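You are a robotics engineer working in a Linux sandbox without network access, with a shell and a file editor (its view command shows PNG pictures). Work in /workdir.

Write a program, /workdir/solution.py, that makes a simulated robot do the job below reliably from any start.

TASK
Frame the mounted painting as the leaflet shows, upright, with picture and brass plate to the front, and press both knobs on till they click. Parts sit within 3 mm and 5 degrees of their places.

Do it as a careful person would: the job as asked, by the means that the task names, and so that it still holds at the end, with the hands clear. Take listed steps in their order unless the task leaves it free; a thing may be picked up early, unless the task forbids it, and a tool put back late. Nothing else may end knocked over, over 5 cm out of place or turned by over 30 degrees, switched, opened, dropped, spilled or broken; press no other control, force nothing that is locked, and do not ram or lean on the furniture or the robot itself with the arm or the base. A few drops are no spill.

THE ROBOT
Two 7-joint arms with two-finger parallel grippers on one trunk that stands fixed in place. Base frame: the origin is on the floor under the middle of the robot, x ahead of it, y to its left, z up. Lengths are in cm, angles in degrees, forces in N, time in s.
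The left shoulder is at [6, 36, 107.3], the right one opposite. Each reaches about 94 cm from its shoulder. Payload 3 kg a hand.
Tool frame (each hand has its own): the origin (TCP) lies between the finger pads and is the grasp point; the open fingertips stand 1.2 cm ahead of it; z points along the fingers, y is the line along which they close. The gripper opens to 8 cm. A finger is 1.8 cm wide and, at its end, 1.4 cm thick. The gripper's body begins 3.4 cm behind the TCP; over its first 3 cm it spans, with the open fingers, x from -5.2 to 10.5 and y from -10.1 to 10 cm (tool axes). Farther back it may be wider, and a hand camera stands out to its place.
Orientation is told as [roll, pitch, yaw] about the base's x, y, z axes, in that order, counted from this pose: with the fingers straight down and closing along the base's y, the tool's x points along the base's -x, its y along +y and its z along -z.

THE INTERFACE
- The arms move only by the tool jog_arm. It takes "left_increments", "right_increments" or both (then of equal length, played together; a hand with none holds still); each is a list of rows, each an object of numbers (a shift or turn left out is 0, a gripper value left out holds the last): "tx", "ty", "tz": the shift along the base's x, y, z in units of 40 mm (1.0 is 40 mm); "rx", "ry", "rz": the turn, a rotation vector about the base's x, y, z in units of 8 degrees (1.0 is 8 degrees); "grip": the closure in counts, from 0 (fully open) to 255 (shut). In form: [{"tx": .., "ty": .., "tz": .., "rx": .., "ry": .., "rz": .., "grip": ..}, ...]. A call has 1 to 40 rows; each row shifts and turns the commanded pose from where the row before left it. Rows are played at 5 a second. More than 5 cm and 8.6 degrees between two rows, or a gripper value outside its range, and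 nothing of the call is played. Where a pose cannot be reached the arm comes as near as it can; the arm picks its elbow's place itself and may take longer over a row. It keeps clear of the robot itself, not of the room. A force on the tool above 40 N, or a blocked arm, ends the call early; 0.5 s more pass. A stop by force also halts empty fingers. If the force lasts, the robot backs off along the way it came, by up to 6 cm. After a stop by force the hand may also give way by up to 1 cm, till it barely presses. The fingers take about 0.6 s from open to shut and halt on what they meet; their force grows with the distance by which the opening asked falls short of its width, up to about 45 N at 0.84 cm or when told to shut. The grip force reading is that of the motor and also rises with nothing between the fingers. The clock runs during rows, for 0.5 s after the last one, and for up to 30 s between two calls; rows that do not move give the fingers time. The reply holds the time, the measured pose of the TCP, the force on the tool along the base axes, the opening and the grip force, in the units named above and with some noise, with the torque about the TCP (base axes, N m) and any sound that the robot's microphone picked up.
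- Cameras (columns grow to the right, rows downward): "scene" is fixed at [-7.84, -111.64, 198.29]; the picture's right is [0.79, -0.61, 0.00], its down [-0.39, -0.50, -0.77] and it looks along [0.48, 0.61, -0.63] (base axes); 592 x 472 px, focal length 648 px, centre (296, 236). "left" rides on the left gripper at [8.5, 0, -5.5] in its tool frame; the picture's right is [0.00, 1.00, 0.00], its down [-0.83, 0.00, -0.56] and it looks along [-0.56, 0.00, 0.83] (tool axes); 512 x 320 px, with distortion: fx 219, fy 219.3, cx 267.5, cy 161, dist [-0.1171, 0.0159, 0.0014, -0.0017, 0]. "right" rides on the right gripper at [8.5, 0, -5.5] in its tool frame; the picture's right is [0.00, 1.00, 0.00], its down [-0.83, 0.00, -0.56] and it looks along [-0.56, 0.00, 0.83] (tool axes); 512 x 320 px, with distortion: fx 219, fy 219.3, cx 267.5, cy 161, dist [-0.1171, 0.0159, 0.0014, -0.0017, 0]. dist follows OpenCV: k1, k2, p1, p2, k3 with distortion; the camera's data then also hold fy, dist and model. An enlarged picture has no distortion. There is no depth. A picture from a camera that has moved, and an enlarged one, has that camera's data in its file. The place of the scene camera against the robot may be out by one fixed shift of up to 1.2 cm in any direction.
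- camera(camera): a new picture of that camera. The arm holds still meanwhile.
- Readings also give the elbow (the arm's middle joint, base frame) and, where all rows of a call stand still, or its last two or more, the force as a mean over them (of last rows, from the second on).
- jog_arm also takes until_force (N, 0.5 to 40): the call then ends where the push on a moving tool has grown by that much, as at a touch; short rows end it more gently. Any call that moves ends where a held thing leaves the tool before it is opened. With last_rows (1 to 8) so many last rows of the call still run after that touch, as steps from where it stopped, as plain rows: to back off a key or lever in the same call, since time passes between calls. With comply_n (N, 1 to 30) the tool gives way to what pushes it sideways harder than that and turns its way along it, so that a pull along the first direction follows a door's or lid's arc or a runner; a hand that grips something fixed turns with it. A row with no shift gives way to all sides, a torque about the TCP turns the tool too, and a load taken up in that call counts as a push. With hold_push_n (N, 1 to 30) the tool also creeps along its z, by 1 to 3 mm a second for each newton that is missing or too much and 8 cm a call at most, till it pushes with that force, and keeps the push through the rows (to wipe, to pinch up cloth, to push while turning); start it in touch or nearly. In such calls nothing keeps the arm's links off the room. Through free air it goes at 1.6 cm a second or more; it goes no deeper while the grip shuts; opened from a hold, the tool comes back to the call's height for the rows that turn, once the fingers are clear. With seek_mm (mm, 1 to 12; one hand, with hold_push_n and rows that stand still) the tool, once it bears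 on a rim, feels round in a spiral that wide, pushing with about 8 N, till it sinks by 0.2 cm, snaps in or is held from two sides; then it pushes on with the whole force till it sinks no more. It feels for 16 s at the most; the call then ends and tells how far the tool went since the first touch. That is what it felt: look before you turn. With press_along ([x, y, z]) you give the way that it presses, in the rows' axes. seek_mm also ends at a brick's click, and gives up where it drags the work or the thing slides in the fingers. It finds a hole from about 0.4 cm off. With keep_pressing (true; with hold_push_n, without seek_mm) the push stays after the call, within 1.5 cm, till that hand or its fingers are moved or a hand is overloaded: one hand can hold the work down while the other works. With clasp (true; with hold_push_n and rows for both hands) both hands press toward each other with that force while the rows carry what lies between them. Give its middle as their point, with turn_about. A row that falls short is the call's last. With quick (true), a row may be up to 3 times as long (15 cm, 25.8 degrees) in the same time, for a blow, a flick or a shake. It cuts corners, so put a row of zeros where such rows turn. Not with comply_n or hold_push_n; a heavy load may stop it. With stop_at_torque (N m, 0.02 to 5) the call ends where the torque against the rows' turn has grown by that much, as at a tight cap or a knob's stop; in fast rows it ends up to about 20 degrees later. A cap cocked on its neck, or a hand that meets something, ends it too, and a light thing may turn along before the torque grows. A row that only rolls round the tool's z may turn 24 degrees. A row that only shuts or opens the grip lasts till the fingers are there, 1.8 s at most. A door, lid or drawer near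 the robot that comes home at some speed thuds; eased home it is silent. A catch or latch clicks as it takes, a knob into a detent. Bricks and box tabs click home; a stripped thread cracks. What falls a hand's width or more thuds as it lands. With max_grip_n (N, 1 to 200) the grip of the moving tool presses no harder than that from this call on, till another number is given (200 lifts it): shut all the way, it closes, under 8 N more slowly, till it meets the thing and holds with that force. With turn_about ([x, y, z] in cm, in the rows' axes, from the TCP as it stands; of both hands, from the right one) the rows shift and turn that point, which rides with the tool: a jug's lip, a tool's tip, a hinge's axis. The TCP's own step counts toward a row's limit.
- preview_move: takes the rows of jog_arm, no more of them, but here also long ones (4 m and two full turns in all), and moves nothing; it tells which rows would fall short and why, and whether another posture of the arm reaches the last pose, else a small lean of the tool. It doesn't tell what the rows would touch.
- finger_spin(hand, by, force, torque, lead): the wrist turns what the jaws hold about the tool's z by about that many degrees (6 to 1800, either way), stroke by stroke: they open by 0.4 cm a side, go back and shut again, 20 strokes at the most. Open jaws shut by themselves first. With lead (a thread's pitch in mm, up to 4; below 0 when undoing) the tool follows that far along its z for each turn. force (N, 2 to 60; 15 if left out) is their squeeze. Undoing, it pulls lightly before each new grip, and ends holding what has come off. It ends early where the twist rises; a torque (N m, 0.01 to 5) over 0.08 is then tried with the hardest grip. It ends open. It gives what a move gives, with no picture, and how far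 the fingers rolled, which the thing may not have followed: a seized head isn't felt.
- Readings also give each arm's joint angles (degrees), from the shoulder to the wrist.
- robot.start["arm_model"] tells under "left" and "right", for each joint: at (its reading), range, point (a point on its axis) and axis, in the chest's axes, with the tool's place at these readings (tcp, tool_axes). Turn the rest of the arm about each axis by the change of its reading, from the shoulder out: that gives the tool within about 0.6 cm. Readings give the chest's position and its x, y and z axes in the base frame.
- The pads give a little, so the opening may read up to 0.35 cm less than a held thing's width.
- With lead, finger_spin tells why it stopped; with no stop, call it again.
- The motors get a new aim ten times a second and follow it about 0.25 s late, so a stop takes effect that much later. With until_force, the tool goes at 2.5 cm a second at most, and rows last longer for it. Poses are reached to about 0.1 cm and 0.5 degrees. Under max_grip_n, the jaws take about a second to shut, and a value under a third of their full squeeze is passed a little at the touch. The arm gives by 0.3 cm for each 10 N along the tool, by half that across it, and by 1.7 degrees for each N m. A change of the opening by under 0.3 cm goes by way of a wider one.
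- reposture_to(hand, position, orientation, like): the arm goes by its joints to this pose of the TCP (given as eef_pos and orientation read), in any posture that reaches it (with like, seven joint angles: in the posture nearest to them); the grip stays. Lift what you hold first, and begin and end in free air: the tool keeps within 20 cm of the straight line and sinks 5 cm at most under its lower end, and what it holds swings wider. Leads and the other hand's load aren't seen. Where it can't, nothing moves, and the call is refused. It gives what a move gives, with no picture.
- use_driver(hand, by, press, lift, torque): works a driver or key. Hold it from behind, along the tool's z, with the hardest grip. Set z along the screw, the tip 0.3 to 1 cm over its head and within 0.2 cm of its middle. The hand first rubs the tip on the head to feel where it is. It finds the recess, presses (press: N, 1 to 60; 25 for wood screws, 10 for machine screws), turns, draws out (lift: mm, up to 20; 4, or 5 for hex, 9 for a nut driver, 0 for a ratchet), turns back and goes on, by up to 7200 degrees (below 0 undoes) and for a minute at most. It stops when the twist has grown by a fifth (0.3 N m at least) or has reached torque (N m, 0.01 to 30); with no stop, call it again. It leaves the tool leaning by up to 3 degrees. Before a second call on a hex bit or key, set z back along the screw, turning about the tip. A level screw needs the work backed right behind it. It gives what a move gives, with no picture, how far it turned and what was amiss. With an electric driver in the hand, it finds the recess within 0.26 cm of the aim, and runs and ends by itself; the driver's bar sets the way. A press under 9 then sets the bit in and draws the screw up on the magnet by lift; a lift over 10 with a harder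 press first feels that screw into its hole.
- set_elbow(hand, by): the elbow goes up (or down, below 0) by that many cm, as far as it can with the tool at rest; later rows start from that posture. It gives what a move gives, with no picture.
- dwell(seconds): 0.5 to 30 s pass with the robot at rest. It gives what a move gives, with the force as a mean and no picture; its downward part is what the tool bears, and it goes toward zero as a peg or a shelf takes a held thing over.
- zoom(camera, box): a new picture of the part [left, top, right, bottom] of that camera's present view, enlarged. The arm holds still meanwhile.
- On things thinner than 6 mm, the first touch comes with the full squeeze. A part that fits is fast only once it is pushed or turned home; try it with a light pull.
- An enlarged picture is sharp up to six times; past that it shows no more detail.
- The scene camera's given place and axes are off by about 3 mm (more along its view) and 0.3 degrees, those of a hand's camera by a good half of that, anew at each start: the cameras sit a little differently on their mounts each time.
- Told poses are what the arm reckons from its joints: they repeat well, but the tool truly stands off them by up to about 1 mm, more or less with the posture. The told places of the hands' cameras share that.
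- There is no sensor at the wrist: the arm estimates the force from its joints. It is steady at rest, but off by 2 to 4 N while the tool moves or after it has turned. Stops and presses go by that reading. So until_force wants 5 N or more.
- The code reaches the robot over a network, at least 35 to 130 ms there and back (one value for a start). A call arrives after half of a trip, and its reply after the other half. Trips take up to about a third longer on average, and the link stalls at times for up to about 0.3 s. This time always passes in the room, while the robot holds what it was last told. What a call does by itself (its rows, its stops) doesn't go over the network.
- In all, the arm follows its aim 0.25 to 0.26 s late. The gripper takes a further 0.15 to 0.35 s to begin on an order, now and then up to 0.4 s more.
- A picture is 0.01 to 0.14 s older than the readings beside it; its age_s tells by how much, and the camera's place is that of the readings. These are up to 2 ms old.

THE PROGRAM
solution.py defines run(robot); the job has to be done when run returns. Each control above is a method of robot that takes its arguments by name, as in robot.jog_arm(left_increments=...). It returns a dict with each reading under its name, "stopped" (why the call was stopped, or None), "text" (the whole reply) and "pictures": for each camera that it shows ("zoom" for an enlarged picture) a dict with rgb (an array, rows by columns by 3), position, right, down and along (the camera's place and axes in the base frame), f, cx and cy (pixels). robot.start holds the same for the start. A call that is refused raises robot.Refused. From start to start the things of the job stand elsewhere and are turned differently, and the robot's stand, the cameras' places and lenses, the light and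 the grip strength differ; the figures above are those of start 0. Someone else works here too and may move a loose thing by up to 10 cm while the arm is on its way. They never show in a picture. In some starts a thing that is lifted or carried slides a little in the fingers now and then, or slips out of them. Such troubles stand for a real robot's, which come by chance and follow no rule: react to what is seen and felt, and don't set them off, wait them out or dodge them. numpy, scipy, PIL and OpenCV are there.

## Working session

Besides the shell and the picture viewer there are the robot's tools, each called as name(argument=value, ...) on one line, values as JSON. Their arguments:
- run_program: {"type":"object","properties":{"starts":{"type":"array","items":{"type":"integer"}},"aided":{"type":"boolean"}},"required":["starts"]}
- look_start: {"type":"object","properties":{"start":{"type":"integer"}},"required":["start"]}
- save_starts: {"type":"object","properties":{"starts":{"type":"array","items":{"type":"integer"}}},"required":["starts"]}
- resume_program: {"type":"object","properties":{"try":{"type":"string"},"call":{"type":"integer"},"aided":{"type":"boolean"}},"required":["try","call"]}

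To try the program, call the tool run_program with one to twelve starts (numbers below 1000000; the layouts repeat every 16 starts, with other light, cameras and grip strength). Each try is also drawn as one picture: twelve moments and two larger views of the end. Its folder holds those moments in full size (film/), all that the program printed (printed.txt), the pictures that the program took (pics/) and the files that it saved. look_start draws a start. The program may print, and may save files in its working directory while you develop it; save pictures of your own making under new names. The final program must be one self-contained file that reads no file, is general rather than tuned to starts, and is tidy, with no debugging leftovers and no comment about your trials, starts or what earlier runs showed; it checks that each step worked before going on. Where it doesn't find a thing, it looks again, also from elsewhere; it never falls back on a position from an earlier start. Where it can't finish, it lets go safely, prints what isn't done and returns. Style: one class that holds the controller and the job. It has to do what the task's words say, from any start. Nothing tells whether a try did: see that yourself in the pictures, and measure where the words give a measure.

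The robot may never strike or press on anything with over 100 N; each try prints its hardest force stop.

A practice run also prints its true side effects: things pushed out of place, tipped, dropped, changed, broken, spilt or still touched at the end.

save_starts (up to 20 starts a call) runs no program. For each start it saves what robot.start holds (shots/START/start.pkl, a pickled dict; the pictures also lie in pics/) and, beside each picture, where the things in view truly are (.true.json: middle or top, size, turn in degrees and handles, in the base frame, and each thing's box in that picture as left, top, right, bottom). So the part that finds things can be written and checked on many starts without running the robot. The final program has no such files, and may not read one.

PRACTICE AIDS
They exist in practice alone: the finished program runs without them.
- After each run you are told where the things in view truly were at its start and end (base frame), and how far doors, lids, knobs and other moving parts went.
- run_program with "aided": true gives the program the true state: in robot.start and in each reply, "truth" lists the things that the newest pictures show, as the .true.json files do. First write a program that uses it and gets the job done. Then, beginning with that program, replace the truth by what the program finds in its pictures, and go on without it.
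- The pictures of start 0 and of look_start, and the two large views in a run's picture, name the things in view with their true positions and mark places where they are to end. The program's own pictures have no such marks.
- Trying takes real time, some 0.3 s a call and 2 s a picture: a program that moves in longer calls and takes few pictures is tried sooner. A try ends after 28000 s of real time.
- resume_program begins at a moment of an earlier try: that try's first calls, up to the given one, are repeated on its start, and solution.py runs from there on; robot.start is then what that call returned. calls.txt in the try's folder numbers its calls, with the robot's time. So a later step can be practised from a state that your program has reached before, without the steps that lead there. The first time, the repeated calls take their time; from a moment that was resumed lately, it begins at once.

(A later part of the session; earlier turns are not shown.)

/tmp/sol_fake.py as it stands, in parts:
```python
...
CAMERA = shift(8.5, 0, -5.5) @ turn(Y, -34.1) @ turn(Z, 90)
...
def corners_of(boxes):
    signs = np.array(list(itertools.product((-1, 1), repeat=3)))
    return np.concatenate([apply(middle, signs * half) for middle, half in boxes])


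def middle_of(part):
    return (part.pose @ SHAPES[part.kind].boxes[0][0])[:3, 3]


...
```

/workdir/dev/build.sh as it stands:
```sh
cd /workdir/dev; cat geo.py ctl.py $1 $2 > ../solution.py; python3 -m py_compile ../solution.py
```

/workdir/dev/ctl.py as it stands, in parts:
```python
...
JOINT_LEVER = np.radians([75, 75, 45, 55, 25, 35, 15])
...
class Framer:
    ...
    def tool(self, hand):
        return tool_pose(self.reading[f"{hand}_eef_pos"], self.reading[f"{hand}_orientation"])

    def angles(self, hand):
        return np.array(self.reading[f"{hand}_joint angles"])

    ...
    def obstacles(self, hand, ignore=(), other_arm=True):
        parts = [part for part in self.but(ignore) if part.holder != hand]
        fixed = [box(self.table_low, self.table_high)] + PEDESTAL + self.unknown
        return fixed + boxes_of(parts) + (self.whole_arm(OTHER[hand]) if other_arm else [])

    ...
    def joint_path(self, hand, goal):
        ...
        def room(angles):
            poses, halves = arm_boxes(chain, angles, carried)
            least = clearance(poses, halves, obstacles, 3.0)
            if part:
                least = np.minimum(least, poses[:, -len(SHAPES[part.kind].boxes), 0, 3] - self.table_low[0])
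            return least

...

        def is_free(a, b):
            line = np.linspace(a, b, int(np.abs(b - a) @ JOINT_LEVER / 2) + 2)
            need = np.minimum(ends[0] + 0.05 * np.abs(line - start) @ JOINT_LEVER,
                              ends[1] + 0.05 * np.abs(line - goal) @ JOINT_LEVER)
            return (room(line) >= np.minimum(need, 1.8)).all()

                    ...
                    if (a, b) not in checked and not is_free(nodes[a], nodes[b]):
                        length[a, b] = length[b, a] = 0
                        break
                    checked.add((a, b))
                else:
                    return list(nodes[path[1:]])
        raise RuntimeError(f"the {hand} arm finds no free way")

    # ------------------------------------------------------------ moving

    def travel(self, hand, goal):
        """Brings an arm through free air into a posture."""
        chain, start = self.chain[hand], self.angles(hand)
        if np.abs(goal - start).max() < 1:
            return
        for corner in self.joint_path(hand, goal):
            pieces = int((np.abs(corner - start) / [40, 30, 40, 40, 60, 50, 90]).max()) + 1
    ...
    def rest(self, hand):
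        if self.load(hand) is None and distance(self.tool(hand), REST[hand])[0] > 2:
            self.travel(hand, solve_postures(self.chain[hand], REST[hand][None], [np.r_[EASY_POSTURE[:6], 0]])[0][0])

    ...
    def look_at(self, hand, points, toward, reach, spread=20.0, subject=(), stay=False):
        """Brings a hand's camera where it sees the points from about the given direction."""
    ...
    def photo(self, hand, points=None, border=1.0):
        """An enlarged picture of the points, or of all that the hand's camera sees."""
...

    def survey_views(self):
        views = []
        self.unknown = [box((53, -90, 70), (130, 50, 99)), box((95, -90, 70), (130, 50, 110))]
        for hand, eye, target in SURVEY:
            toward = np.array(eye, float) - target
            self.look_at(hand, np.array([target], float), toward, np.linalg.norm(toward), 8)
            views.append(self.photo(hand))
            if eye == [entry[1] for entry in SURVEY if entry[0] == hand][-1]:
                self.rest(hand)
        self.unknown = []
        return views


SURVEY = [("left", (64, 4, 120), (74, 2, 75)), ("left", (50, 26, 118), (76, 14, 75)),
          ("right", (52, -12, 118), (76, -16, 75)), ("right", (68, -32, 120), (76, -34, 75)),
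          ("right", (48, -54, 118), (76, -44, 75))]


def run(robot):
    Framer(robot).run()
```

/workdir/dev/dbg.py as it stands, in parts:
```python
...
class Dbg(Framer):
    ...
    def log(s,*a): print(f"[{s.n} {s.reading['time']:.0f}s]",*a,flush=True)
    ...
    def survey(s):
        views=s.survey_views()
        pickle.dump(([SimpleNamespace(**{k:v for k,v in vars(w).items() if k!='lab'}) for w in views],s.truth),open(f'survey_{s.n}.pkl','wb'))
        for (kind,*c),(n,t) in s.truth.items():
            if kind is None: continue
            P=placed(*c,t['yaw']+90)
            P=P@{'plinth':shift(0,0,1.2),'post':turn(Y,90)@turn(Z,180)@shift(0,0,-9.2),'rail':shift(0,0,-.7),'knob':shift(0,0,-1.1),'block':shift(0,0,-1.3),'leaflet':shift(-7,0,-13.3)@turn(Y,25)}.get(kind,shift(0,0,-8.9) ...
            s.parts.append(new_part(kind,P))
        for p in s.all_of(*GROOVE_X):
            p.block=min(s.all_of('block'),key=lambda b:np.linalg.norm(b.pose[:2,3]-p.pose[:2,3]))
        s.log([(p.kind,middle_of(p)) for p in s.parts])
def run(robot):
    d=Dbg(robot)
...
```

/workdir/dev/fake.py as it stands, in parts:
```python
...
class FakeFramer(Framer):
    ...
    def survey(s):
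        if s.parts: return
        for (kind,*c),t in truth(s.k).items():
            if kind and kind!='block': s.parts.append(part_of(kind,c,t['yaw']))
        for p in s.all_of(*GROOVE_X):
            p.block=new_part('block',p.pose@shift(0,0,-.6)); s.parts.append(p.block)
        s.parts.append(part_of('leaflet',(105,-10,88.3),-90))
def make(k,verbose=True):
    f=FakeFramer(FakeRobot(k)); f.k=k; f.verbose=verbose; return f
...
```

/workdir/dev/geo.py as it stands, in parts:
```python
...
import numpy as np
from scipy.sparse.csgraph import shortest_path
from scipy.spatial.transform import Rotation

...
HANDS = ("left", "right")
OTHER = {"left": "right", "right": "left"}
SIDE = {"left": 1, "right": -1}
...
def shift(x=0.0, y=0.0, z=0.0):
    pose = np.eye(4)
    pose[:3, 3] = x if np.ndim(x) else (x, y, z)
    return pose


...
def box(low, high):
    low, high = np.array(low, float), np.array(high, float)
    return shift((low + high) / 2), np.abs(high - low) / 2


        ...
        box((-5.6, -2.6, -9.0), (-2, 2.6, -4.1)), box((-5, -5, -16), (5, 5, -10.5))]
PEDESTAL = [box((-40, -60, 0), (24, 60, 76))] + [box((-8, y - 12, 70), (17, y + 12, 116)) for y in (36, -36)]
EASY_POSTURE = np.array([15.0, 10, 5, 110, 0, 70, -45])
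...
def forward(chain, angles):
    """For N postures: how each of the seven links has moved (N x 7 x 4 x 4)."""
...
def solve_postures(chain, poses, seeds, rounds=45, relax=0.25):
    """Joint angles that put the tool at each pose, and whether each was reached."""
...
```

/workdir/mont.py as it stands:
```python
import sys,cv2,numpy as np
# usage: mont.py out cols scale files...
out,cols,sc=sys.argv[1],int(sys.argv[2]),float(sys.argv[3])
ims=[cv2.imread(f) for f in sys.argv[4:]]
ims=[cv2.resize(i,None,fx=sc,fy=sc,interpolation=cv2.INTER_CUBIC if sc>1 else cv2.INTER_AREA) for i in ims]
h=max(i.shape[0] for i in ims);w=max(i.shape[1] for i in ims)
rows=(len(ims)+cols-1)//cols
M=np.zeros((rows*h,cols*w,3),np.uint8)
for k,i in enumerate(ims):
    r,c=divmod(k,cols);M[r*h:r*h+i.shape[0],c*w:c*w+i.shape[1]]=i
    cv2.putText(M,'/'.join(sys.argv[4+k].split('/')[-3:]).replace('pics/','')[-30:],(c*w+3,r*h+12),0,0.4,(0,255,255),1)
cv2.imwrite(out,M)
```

```bash
cd /workdir/dev && python3 - <<'E'
s=open('ctl.py').read()
a=s.index("        def is_free(a, b):"); b=s.index("    # ------------------------------------------------------------ moving")
s=s[:a]+'''        def advance(a, b):
            """How far the arm gets on the straight line from posture a to b, and whether it arrives."""
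            line = np.linspace(a, b, int(np.abs(b - a) @ JOINT_LEVER / 2.5) + 2)
            need = np.minimum(ends[0] + 0.04 * np.abs(line - start) @ JOINT_LEVER,
                              ends[1] + 0.04 * np.abs(line - goal) @ JOINT_LEVER)
            blocked = np.nonzero(room(line) < np.minimum(need, 1.8))[0]
            return (line[max(blocked[0] - 2, 0)], False) if len(blocked) else (b, True)

        def grow(tree, target):
            branch = min(tree, key=lambda branch: np.linalg.norm((branch[-1] - target) * JOINT_LEVER))
            reached, arrived = advance(branch[-1], target)
            tree.append(branch + [reached])
            return arrived

        if advance(start, goal)[1]:
            return [goal]
        tools = forward(chain, [start, goal])[:, 6] @ chain.tool
        lifts = np.array([shift(x, y * SIDE[hand], z) for x, y in ((0, 0), (-6, 0), (0, 15)) for z in (8, 16, 24, 0)])
        raised = solve_postures(chain, (lifts @ tools[:, None]).reshape(-1, 4, 4),
                                np.repeat([start, goal], len(lifts), 0), 15, 0.0)[0].reshape(2, -1, 7)
        trees = [[start]], [[goal]]
        for k in range(500):
            this, pick = k % 2, k // 2
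            if pick < len(lifts):
                target = raised[this, pick]
            else:
                share, (a, b) = self.random.uniform(), self.random.integers(len(lifts), size=2)
                target = raised[0, a] * share + raised[1, b] * (1 - share)
                target += self.random.normal(0, [7, 7, 7, 7, 14, 14, 20]) * (1 + k / 150)
            grow(trees[this], np.clip(target, chain.limits[:, 0] + 9, chain.limits[:, 1] - 9))
            if grow(trees[1 - this], trees[this][-1][-1]):
                corners, path = trees[0][-1] + trees[1][-1][-2::-1], [start]
                while len(corners) > 1:
                    corners = corners[next((i for i in range(len(corners) - 1, 1, -1) if advance(corners[0], corners[i])[1]), 1):]
                    path.append(corners[0])
                return path[1:]
        raise RuntimeError(f"the {hand} arm finds no free way")

'''+s[b:]
s=s.replace("fixed = [box(self.table_low, self.table_high)] + PEDESTAL + self.unknown","fixed = [box(self.table_low, self.table_high), PEDESTAL, SHOULDER[OTHER[hand]]] + self.unknown")
open('ctl.py','w').write(s)
s=open('geo.py').read()
s=s.replace("PEDESTAL = [box((-40, -60, 0), (24, 60, 76))] + [box((-8, y - 12, 70), (17, y + 12, 116)) for y in (36, -36)]",
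"PEDESTAL = box((-40, -60, 0), (24, 60, 76))\nSHOULDER = {hand: box((-8, 24 * SIDE[hand], 70), (17, 48 * SIDE[hand], 116)) for hand in HANDS}")
s=s.replace("from scipy.sparse.csgraph import shortest_path\n","")
open('geo.py','w').write(s)
E
export OMP_NUM_THREADS=1 OPENBLAS_NUM_THREADS=1; (python3 fake.py 0 1 2 3 4 5 6 7 > /tmp/f1.txt &  python3 fake.py 8 9 10 11 12 13 14 15 > /tmp/f2.txt; wait); cat /tmp/f1.txt /tmp/f2.txt
```

```text
0 FAIL no hand can get at the board ['install', 'fetch', 'pick'] 8 s
1 OK 362 calls 78 pics 15 s
2 OK 338 calls 76 pics 15 s
3 FAIL no hand can get at the post ['install', 'fetch', 'pick'] 6 s
4 OK 347 calls 76 pics 17 s
5 FAIL no hand can get at the board ['install', 'fetch', 'pick'] 7 s
6 FAIL no hand can get at the painting ['install', 'fetch', 'pick'] 9 s
7 FAIL no hand can get at the board ['install', 'fetch', 'pick'] 7 s
8 OK 325 calls 74 pics 14 s
9 FAIL no hand can get at the knob ['install', 'fetch', 'pick'] 13 s
10 FAIL no hand can get at the board ['install', 'fetch', 'pick'] 7 s
11 FAIL no hand can get at the board ['install', 'fetch', 'pick'] 7 s
12 FAIL no hand can get at the board ['install', 'fetch', 'pick'] 7 s
13 OK 322 calls 74 pics 13 s
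14 FAIL no hand can get at the painting ['install', 'fetch', 'pick'] 8 s
15 OK 333 calls 76 pics 13 s
```

```bash
cd /workdir/runs/009_start9 && python3 ../../mont.py /tmp/a.png 3 1 pics/003_zoom.png pics/006_zoom.png pics/009_zoom.png pics/012_zoom.png pics/014_zoom.png pics/000_scene.png; for i in 003 006 009 012 014; do cat pics/${i}_zoom.json | tr -d ' \n'; echo; done; head -20 calls.txt | cut -c1-200
```

```text
{"position":[63.95,3.97,119.98],"right":[-0.8448,0.4914,-0.2117],"down":[0.4379,0.8624,0.2543],"along":[0.3075,0.1221,-0.9436],"f":172.6,"cx":265.7,"cy":162.5,"age_s":0.048}
{"position":[49.91,26.01,117.89],"right":[0.0032,0.9624,-0.2718],"down":[0.7487,0.1779,0.6386],"along":[0.6629,-0.2056,-0.7199],"f":172.6,"cx":265.7,"cy":162.5,"age_s":0.042}
{"position":[51.98,-12.25,117.94],"right":[0.0037,0.9958,-0.0916],"down":[0.7625,0.0565,0.6445],"along":[0.647,-0.0722,-0.7591],"f":172.6,"cx":265.7,"cy":162.5,"age_s":0.032}
{"position":[67.9,-31.98,119.93],"right":[0.8501,0.5102,0.1305],"down":[0.4521,-0.8343,0.3157],"along":[0.2699,-0.2094,-0.9399],"f":172.6,"cx":265.7,"cy":162.5,"age_s":0.046}
{"position":[47.94,-53.99,117.94],"right":[-0.0018,0.9747,0.224],"down":[0.7228,-0.1535,0.6738],"along":[0.6911,0.163,-0.7041],"f":172.6,"cx":265.7,"cy":162.5,"age_s":0.041}
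1 1.5 s reposture_to
2 2.9 s reposture_to
3 2.9 s zoom
4 5.5 s reposture_to
5 5.6 s zoom
6 6.9 s reposture_to
7 9.0 s reposture_to
8 9.1 s zoom
9 11.4 s reposture_to
10 11.5 s zoom
11 14.2 s reposture_to
12 14.2 s zoom
13 15.8 s reposture_to
14 18.4 s jog_arm
15 20.6 s reposture_to
16 22.0 s reposture_to
17 23.5 s reposture_to
18 23.5 s zoom
19 25.3 s jog_arm
20 27.3 s jog_arm
```

View /tmp/a.png

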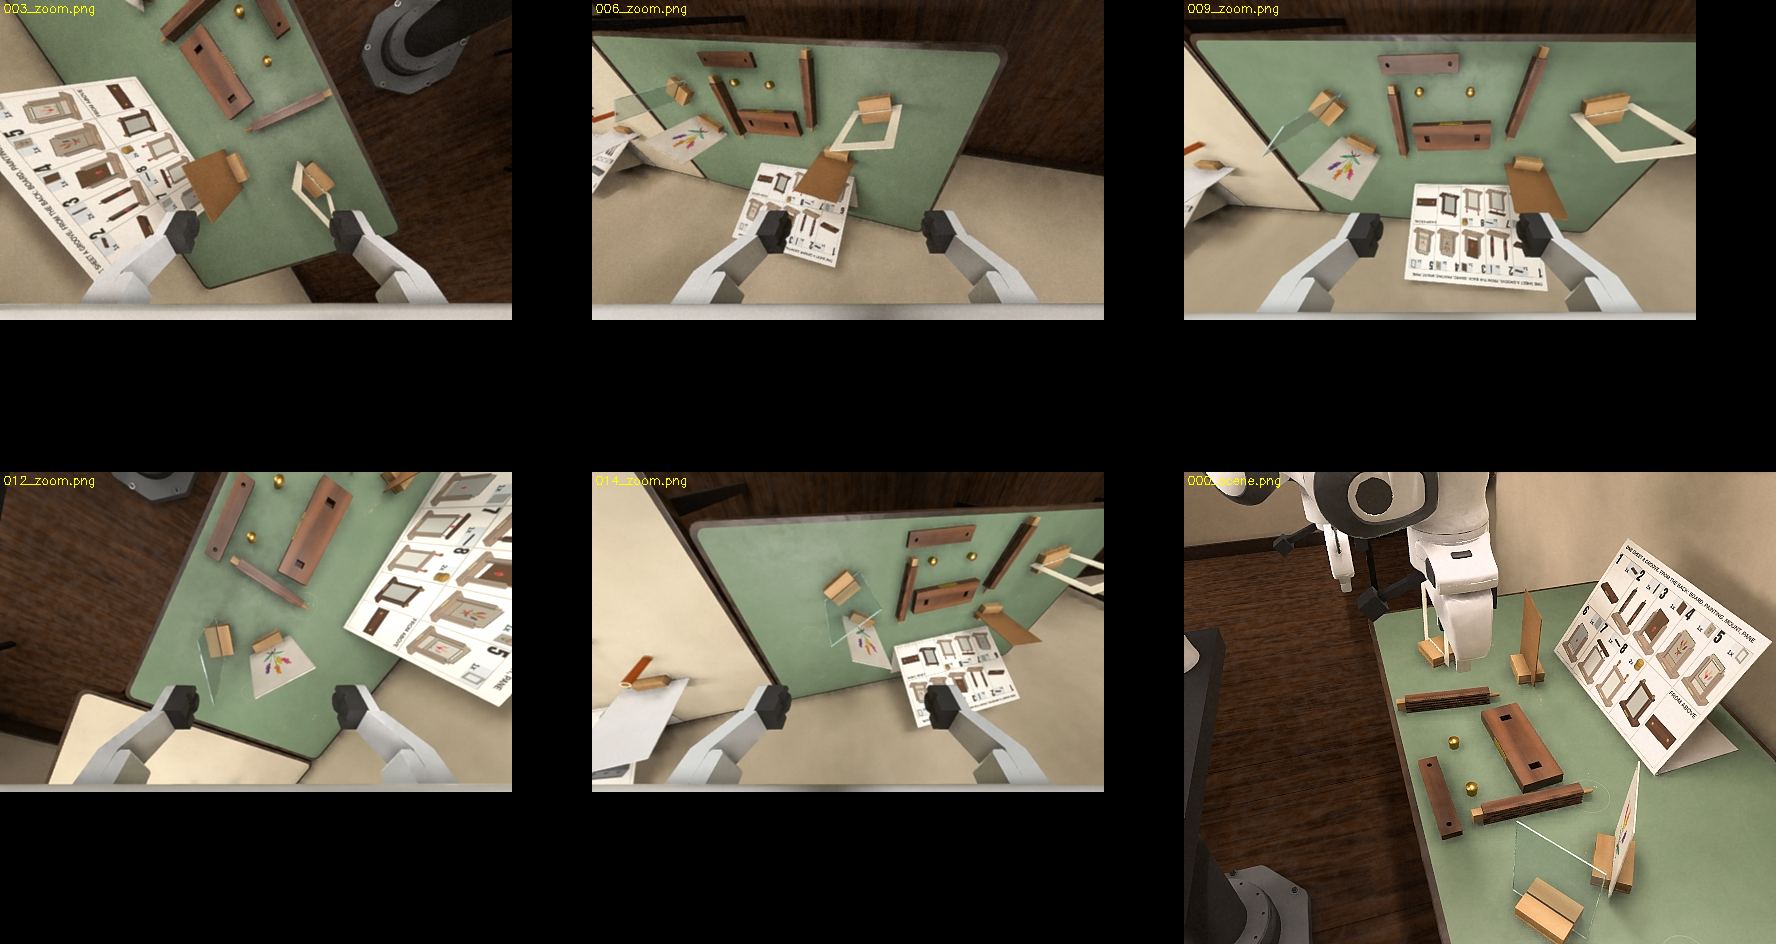

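```bash
cd /workdir/dev && python3 - <<'E'
s=open('ctl.py').read()
a=s.index("    def survey_views(self):"); b=s.index("def run(robot):")
s=s[:a]+'''    def survey_views(self):
        views = []
        self.unknown = [box((53, -90, 70), (130, 50, 99)), box((95, -90, 70), (130, 50, 110))]
        for hand, stations in SURVEY.items():
            for eye, middle in stations:
                patch = corners_of([box((54, middle - 30, 75), (100, middle + 30, 75.1))])
                toward = eye - patch.mean(0)
                self.look_at(hand, patch, toward, np.linalg.norm(toward), 6)
                views.append(self.photo(hand, patch, 3))
            self.rest(hand)
        self.unknown = []
        return views


SURVEY = {"left": [((72, 0, 122), -2), ((66, 30, 120), 8), ((48, 14, 116), 4)],
          "right": [((52, -22, 118), -24), ((74, -26, 122), -28), ((64, -62, 118), -42)]}


'''+s[b:]
open('ctl.py','w').write(s)
E
cat > e_survey.py <<'E'
def run(robot):
    d=Dbg(robot)
    try: d.survey()
    except Exception: d.log(traceback.format_exc())
E
python3 - <<'E'
s=open('/workdir/dev/dbg.py').read()
s=s.replace("        s.log([(p.kind,middle_of(p)) for p in s.parts])\n","")
open('/workdir/dev/dbg.py','w').write(s)
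E
sh build.sh dbg.py e_survey.py; python3 - <<'E'
import sys; sys.path.insert(0,'/workdir/dev')
from fake import *
for k in (0,3,7):
    f=make(k)
    def ph(hand,*a): 
        C=f.tool(hand)@CAMERA; print(hand,C[:3,3],'right',C[:3,0],'along',C[:3,2],f.angles(hand).round())
    f.photo=ph; f.survey_views(); print(f.robot.n)
E
```

```text
left [ 70.75   0.5  133.74] right [-0.   -1.    0.04] along [-0.09 -0.04 -1.  ] [  25.   11.   10.   88.  -19.   57. -138.]
left [ 63.25  35.5  131.24] right [ 0.   -0.9   0.44] along [ 0.02 -0.44 -0.9 ] [  29.  -25.  -24.  134.   17.   32. -180.]
left [ 40.75  16.5  126.24] right [-0.    0.97 -0.24] along [ 0.71 -0.17 -0.68] [ 14. -23.   6. 124.  12.  63.  18.]
right [ 45.75 -21.5  128.74] right [-0.    1.   -0.05] along [ 0.66 -0.04 -0.75] [ 13. -13.   5. 109.  -4.  78.  18.]
right [ 73.25 -25.5  133.74] right [ 0.   -1.    0.04] along [-0.13 -0.04 -0.99] [  10.   -3.    1.  104.   -9.   53. -166.]
right [ 64. -62. 118.] right [-0.48  0.84  0.25] along [ 0.42  0.47 -0.78] [-17.  32.  -6.  63.  14.  95. -52.]
17
left [ 70.75   0.5  133.74] right [-0.   -1.    0.04] along [-0.09 -0.04 -1.  ] [  25.   11.   10.   88.  -19.   57. -138.]
left [ 63.25  35.5  131.24] right [ 0.   -0.9   0.44] along [ 0.02 -0.44 -0.9 ] [  29.  -25.  -24.  134.   17.   32. -180.]
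left [ 40.75  16.5  126.24] right [-0.    0.97 -0.24] along [ 0.71 -0.17 -0.68] [ 14. -23.   7. 124.  12.  63.  18.]
right [ 45.75 -21.5  128.74] right [ 0.    1.   -0.05] along [ 0.66 -0.04 -0.75] [ 10. -13.   7. 109.  -3.  78.  17.]
right [ 73.25 -25.5  133.74] right [-0.   -1.    0.04] along [-0.13 -0.04 -0.99] [  10.   -3.    1.  104.   -9.   53. -166.]
right [ 64. -62. 118.] right [-0.48  0.84  0.25] along [ 0.42  0.47 -0.78] [-17.  32.  -6.  63.  14.  95. -52.]
18
left [ 70.75   0.5  133.74] right [-0.   -1.    0.04] along [-0.09 -0.04 -1.  ] [  25.   11.   10.   88.  -19.   57. -138.]
left [ 63.25  35.5  131.24] right [ 0.   -0.9   0.44] along [ 0.02 -0.44 -0.9 ] [  29.  -25.  -24.  134.   17.   32. -180.]
left [ 40.75  16.5  126.24] right [ 0.    0.97 -0.24] along [ 0.71 -0.17 -0.68] [ 14. -23.   7. 124.  12.  63.  18.]
right [ 45.75 -21.5  128.74] right [ 0.    1.   -0.05] along [ 0.66 -0.04 -0.75] [ 13. -13.   5. 109.  -4.  78.  18.]
right [ 73.25 -25.5  133.74] right [ 0.   -1.    0.04] along [-0.13 -0.04 -0.99] [  10.   -3.    1.  104.   -9.   53. -166.]
right [ 64. -62. 118.] right [-0.48  0.84  0.25] along [ 0.42  0.47 -0.78] [-17.  32.  -6.  63.  14.  95. -52.]
17
```

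run_program(starts=[16,17,18,19,20,21,22,23], aided=true)

```text
start 16: the program ran to its end; ended at 38 s after 23 calls; force stops 0; side effects: none; picture: runs/010_start16/film.png
truly, at the start (base frame, cm): frame plinth middle [83.1, -18.1, 76.2], turned -72.0 degrees; grooved post middle [82.2, -0.5, 76.6], turned -97.0 degrees; grooved post middle [75.9, -32.7, 76.6], turned -90.0 degrees; clear pane middle [68.7, -47.7, 84.5], turned -103.0 degrees; window mount middle [74.9, 18.5, 84.5], turned -85.0 degrees; mounted painting middle [84.6, -40.3, 84.5], turned -90.0 degrees; backing board middle [89.9, 10.3, 84.5], turned -100.0 degrees; top rail middle [61.5, -14.6, 75.7], turned -101.0 degrees; brass knob middle [68.2, -11.0, 76.1], turned -82.0 degrees; brass knob middle [72.3, -21.7, 76.1], turned -74.0 degrees; slotted block middle [74.7, 18.5, 76.3], turned -85.0 degrees; slotted block middle [68.9, -47.7, 76.3], turned -103.0 degrees
truly, at the end (base frame, cm): frame plinth middle [83.1, -18.1, 76.2], turned -72.0 degrees; grooved post middle [82.2, -0.5, 76.6], turned -97.0 degrees; grooved post middle [75.9, -32.7, 76.6], turned -90.0 degrees; clear pane middle [68.7, -47.7, 84.5], turned -103.0 degrees; window mount middle [74.9, 18.5, 84.5], turned -85.0 degrees; mounted painting middle [84.6, -40.3, 84.5], turned -90.0 degrees; backing board middle [89.9, 10.3, 84.5], turned -100.0 degrees; top rail middle [61.5, -14.6, 75.7], turned -101.0 degrees; brass knob middle [68.2, -11.0, 76.1], turned -82.0 degrees; brass knob middle [72.3, -21.7, 76.1], turned -74.0 degrees
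[15 26s] POSTURE off [  16.2   -6.2   -3.   105.9   -7.6   61.1 -104.5] [   9.98   -6.08    2.92  105.79   -6.87   61.24 -104.96]
[16 29s] POSTURE off [  16.8   -2.7   -5.8  104.1   -9.2   53.1 -165.8] [   9.66   -2.72    1.13  104.19   -8.71   52.87 -166.1 ]

start 17: the program ran to its end; ended at 37 s after 24 calls; force stops 0; side effects: none; picture: runs/010_start17/film.png
truly, at the start (base frame, cm): frame plinth middle [77.9, -19.0, 76.2], turned -92.0 degrees; grooved post middle [70.6, 2.7, 76.6], turned -117.0 degrees; grooved post middle [71.7, -36.6, 76.6], turned -98.0 degrees; clear pane middle [76.4, -55.0, 84.5], turned -93.0 degrees; window mount middle [72.0, 16.9, 84.5], turned -65.0 degrees; mounted painting middle [91.5, -26.3, 84.5], turned -99.0 degrees; backing board middle [86.8, 10.1, 84.5], turned -97.0 degrees; top rail middle [62.9, -14.8, 75.7], turned -94.0 degrees; brass knob middle [68.3, -11.7, 76.1], turned -103.0 degrees; brass knob middle [69.9, -17.0, 76.1], turned -98.0 degrees; slotted block middle [71.8, 16.8, 76.3], turned -65.0 degrees; slotted block middle [86.6, 10.1, 76.3], turned -97.0 degrees
truly, at the end (base frame, cm): frame plinth middle [77.9, -19.0, 76.2], turned -92.0 degrees; grooved post middle [70.6, 2.7, 76.6], turned -117.0 degrees; grooved post middle [71.7, -36.6, 76.6], turned -98.0 degrees; clear pane middle [76.4, -55.0, 84.5], turned -93.0 degrees; window mount middle [72.0, 16.9, 84.5], turned -65.0 degrees; mounted painting middle [91.5, -26.3, 84.5], turned -99.0 degrees; backing board middle [86.8, 10.1, 84.5], turned -97.0 degrees; top rail middle [62.9, -14.8, 75.7], turned -94.0 degrees; brass knob middle [68.3, -11.7, 76.1], turned -103.0 degrees; brass knob middle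 [69.9, -17.0, 76.1], turned -98.0 degrees
[16 26s] POSTURE off [  17.6   -6.1   -4.3  105.7   -7.9   61.5 -104.1] [  10.47   -6.13    2.53  105.79   -7.07   61.26 -104.77]
[17 29s] POSTURE off [  18.2   -2.9   -7.2  104.4   -9.3   52.7 -165.9] [   9.65   -2.69    1.14  104.14   -8.71   52.89 -166.1 ]

start 18: the program ran to its end; ended at 39 s after 24 calls; force stops 0; side effects: none; picture: runs/010_start18/film.png
truly, at the start (base frame, cm): frame plinth middle [80.0, -16.7, 76.2], turned -103.0 degrees; grooved post middle [76.3, -1.7, 76.6], turned -88.0 degrees; grooved post middle [77.9, -33.1, 76.6], turned -97.0 degrees; clear pane middle [67.9, -46.3, 84.5], turned -112.0 degrees; window mount middle [67.1, 13.9, 84.5], turned -93.0 degrees; mounted painting middle [84.1, -45.2, 84.5], turned -67.0 degrees; backing board middle [87.5, 6.7, 84.5], turned -96.0 degrees; top rail middle [60.4, -17.6, 75.7], turned -104.0 degrees; brass knob middle [70.6, -6.9, 76.1], turned -87.0 degrees; brass knob middle [67.7, -12.8, 76.1], turned -61.0 degrees; slotted block middle [66.9, 13.9, 76.3], turned -93.0 degrees; slotted block middle [87.4, 6.8, 76.3], turned -96.0 degrees
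truly, at the end (base frame, cm): frame plinth middle [80.0, -16.7, 76.2], turned -103.0 degrees; grooved post middle [76.3, -1.7, 76.6], turned -88.0 degrees; grooved post middle [77.9, -33.1, 76.6], turned -97.0 degrees; clear pane middle [67.9, -46.3, 84.5], turned -112.0 degrees; window mount middle [67.1, 13.9, 84.5], turned -93.0 degrees; mounted painting middle [84.1, -45.2, 84.5], turned -67.0 degrees; backing board middle [87.5, 6.7, 84.5], turned -96.0 degrees; top rail middle [60.4, -17.6, 75.7], turned -104.0 degrees; brass knob middle [70.6, -6.9, 76.1], turned -87.0 degrees; brass knob middle [67.7, -12.8, 76.1], turned -61.0 degrees
[17 30s] POSTURE off [  15.8   -2.7   -4.8  104.    -9.4   53.1 -165.6] [   9.65   -2.7     1.14  104.13   -8.71   52.91 -166.1 ]

start 19: the program ran to its end; ended at 35 s after 23 calls; force stops 0; side effects: none; picture: runs/010_start19/film.png
truly, at the start (base frame, cm): frame plinth middle [81.8, -17.7, 76.2], turned -105.0 degrees; grooved post middle [70.9, 2.6, 76.6], turned -87.0 degrees; grooved post middle [76.2, -32.9, 76.6], turned -91.0 degrees; clear pane middle [65.6, -41.2, 84.5], turned -128.0 degrees; window mount middle [75.7, 13.2, 84.5], turned -84.0 degrees; mounted painting middle [84.7, -45.2, 84.5], turned -120.0 degrees; backing board middle [88.5, 6.1, 84.5], turned -76.0 degrees; top rail middle [63.8, -17.1, 75.7], turned -94.0 degrees; brass knob middle [70.5, -14.0, 76.1], turned -78.0 degrees; brass knob middle [72.0, -24.3, 76.1], turned -93.0 degrees; slotted block middle [65.7, -41.2, 76.3], turned -128.0 degrees; slotted block middle [75.6, 13.2, 76.3], turned -84.0 degrees; slotted block middle [84.6, -45.1, 76.3], turned -120.0 degrees
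truly, at the end (base frame, cm): frame plinth middle [81.8, -17.7, 76.2], turned -105.0 degrees; grooved post middle [70.9, 2.6, 76.6], turned -87.0 degrees; grooved post middle [76.2, -32.9, 76.6], turned -91.0 degrees; clear pane middle [65.6, -41.2, 84.5], turned -128.0 degrees; window mount middle [75.7, 13.2, 84.5], turned -84.0 degrees; mounted painting middle [84.7, -45.2, 84.5], turned -120.0 degrees; backing board middle [88.5, 6.1, 84.5], turned -76.0 degrees; top rail middle [63.8, -17.1, 75.7], turned -94.0 degrees; brass knob middle [70.5, -14.0, 76.1], turned -78.0 degrees; brass knob middle [72.0, -24.3, 76.1], turned -93.0 degrees

start 20: the program ran to its end; ended at 40 s after 24 calls; force stops 0; side effects: none; picture: runs/010_start20/film.png
truly, at the start (base frame, cm): frame plinth middle [79.8, -15.3, 76.2], turned -103.0 degrees; grooved post middle [74.3, -1.4, 76.6], turned -91.0 degrees; grooved post middle [76.4, -30.7, 76.6], turned -95.0 degrees; clear pane middle [77.7, -42.9, 84.5], turned -87.0 degrees; window mount middle [71.5, 9.4, 84.5], turned -130.0 degrees; mounted painting middle [86.3, -42.4, 84.5], turned -86.0 degrees; backing board middle [89.0, 6.3, 84.5], turned -97.0 degrees; top rail middle [60.4, -24.8, 75.7], turned -95.0 degrees; brass knob middle [67.5, -11.5, 76.1], turned -115.0 degrees; brass knob middle [69.3, -22.5, 76.1], turned -87.0 degrees; slotted block middle [71.4, 9.5, 76.3], turned -130.0 degrees; slotted block middle [88.8, 6.3, 76.3], turned -97.0 degrees
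truly, at the end (base frame, cm): frame plinth middle [79.8, -15.3, 76.2], turned -103.0 degrees; grooved post middle [74.3, -1.4, 76.6], turned -91.0 degrees; grooved post middle [76.4, -30.7, 76.6], turned -95.0 degrees; clear pane middle [77.7, -42.9, 84.5], turned -87.0 degrees; window mount middle [71.5, 9.4, 84.5], turned -130.0 degrees; mounted painting middle [86.3, -42.4, 84.5], turned -86.0 degrees; backing board middle [89.0, 6.3, 84.5], turned -97.0 degrees; top rail middle [60.4, -24.8, 75.7], turned -95.0 degrees; brass knob middle [67.5, -11.5, 76.1], turned -115.0 degrees; brass knob middle [69.3, -22.5, 76.1], turned -87.0 degrees

start 21: the program ran to its end; ended at 38 s after 24 calls; force stops 0; side effects: none; picture: runs/010_start21/film.png
truly, at the start (base frame, cm): frame plinth middle [80.0, -16.2, 76.2], turned -81.0 degrees; grooved post middle [75.9, -0.7, 76.6], turned -90.0 degrees; grooved post middle [69.5, -34.0, 76.6], turned -110.0 degrees; clear pane middle [82.1, -56.3, 84.5], turned -61.0 degrees; window mount middle [76.6, 24.7, 84.5], turned -116.0 degrees; mounted painting middle [87.6, -42.7, 84.5], turned -108.0 degrees; backing board middle [86.5, 7.3, 84.5], turned -88.0 degrees; top rail middle [60.2, -13.2, 75.7], turned -98.0 degrees; brass knob middle [67.1, -13.0, 76.1], turned -73.0 degrees; brass knob middle [67.5, -21.1, 76.1], turned -71.0 degrees; slotted block middle [76.4, 24.8, 76.3], turned -116.0 degrees; slotted block middle [86.3, 7.3, 76.3], turned -88.0 degrees
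truly, at the end (base frame, cm): frame plinth middle [80.0, -16.2, 76.2], turned -81.0 degrees; grooved post middle [75.9, -0.7, 76.6], turned -90.0 degrees; grooved post middle [69.5, -34.0, 76.6], turned -110.0 degrees; clear pane middle [82.1, -56.3, 84.5], turned -61.0 degrees; window mount middle [76.6, 24.7, 84.5], turned -116.0 degrees; mounted painting middle [87.6, -42.7, 84.5], turned -108.0 degrees; backing board middle [86.5, 7.3, 84.5], turned -88.0 degrees; top rail middle [60.2, -13.2, 75.7], turned -98.0 degrees; brass knob middle [67.1, -13.0, 76.1], turned -73.0 degrees; brass knob middle [67.5, -21.1, 76.1], turned -71.0 degrees
[17 29s] POSTURE off [  15.7   -2.7   -4.7  104.1   -9.1   53.  -165.8] [   9.66   -2.74    1.12  104.15   -8.7    52.92 -166.12]

start 22: the program ran to its end; ended at 34 s after 23 calls; force stops 0; side effects: none; picture: runs/010_start22/film.png
truly, at the start (base frame, cm): frame plinth middle [80.7, -16.3, 76.2], turned -78.0 degrees; grooved post middle [75.9, -0.7, 76.6], turned -90.0 degrees; grooved post middle [73.9, -36.0, 76.6], turned -91.0 degrees; clear pane middle [78.0, -54.2, 84.5], turned -77.0 degrees; window mount middle [65.7, 9.5, 84.5], turned -118.0 degrees; mounted painting middle [95.5, -34.2, 84.5], turned -121.0 degrees; backing board middle [84.7, 6.9, 84.5], turned -104.0 degrees; top rail middle [62.0, -13.3, 75.7], turned -70.0 degrees; brass knob middle [71.2, -7.5, 76.1], turned -76.0 degrees; brass knob middle [70.7, -18.7, 76.1], turned -87.0 degrees; slotted block middle [65.5, 9.6, 76.3], turned -118.0 degrees; slotted block middle [78.2, -54.2, 76.3], turned -77.0 degrees; slotted block middle [84.6, 6.9, 76.3], turned -104.0 degrees
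truly, at the end (base frame, cm): frame plinth middle [80.7, -16.3, 76.2], turned -78.0 degrees; grooved post middle [75.9, -0.7, 76.6], turned -90.0 degrees; grooved post middle [73.9, -36.0, 76.6], turned -91.0 degrees; clear pane middle [78.0, -54.2, 84.5], turned -77.0 degrees; window mount middle [65.7, 9.5, 84.5], turned -118.0 degrees; mounted painting middle [95.5, -34.2, 84.5], turned -121.0 degrees; backing board middle [84.7, 6.9, 84.5], turned -104.0 degrees; top rail middle [62.0, -13.3, 75.7], turned -70.0 degrees; brass knob middle [71.2, -7.5, 76.1], turned -76.0 degrees; brass knob middle [70.7, -18.7, 76.1], turned -87.0 degrees

start 23: the program ran to its end; ended at 35 s after 23 calls; force stops 0; side effects: none; picture: runs/010_start23/film.png
truly, at the start (base frame, cm): frame plinth middle [82.9, -15.2, 76.2], turned -115.0 degrees; grooved post middle [75.9, -0.7, 76.6], turned -90.0 degrees; grooved post middle [70.6, -33.5, 76.6], turned -79.0 degrees; clear pane middle [66.0, -50.2, 84.5], turned -93.0 degrees; window mount middle [72.4, 15.2, 84.5], turned -124.0 degrees; mounted painting middle [93.0, -38.6, 84.5], turned -68.0 degrees; backing board middle [85.1, 7.3, 84.5], turned -77.0 degrees; top rail middle [60.6, -18.6, 75.7], turned -82.0 degrees; brass knob middle [71.2, -11.0, 76.1], turned -69.0 degrees; brass knob middle [70.8, -21.2, 76.1], turned -82.0 degrees; slotted block middle [72.3, 15.3, 76.3], turned -124.0 degrees; slotted block middle [66.1, -50.2, 76.3], turned -93.0 degrees; slotted block middle [84.9, 7.3, 76.3], turned -77.0 degrees
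truly, at the end (base frame, cm): frame plinth middle [82.9, -15.2, 76.2], turned -115.0 degrees; grooved post middle [75.9, -0.7, 76.6], turned -90.0 degrees; grooved post middle [70.6, -33.5, 76.6], turned -79.0 degrees; clear pane middle [66.0, -50.2, 84.5], turned -93.0 degrees; window mount middle [72.4, 15.2, 84.5], turned -124.0 degrees; mounted painting middle [93.0, -38.6, 84.5], turned -68.0 degrees; backing board middle [85.1, 7.3, 84.5], turned -77.0 degrees; top rail middle [60.6, -18.6, 75.7], turned -82.0 degrees; brass knob middle [71.2, -11.0, 76.1], turned -69.0 degrees; brass knob middle [70.8, -21.2, 76.1], turned -82.0 degrees
[15 24s] POSTURE off [  16.4   -6.1   -3.   105.7   -8.    61.6 -104. ] [  10.     -6.17    2.92  105.87   -6.94   61.18 -104.9 ]
[16 26s] POSTURE off [  17.    -2.8   -6.1  104.2   -9.2   52.8 -165.9] [   9.66   -2.7     1.13  104.16   -8.71   52.87 -166.1 ]
```

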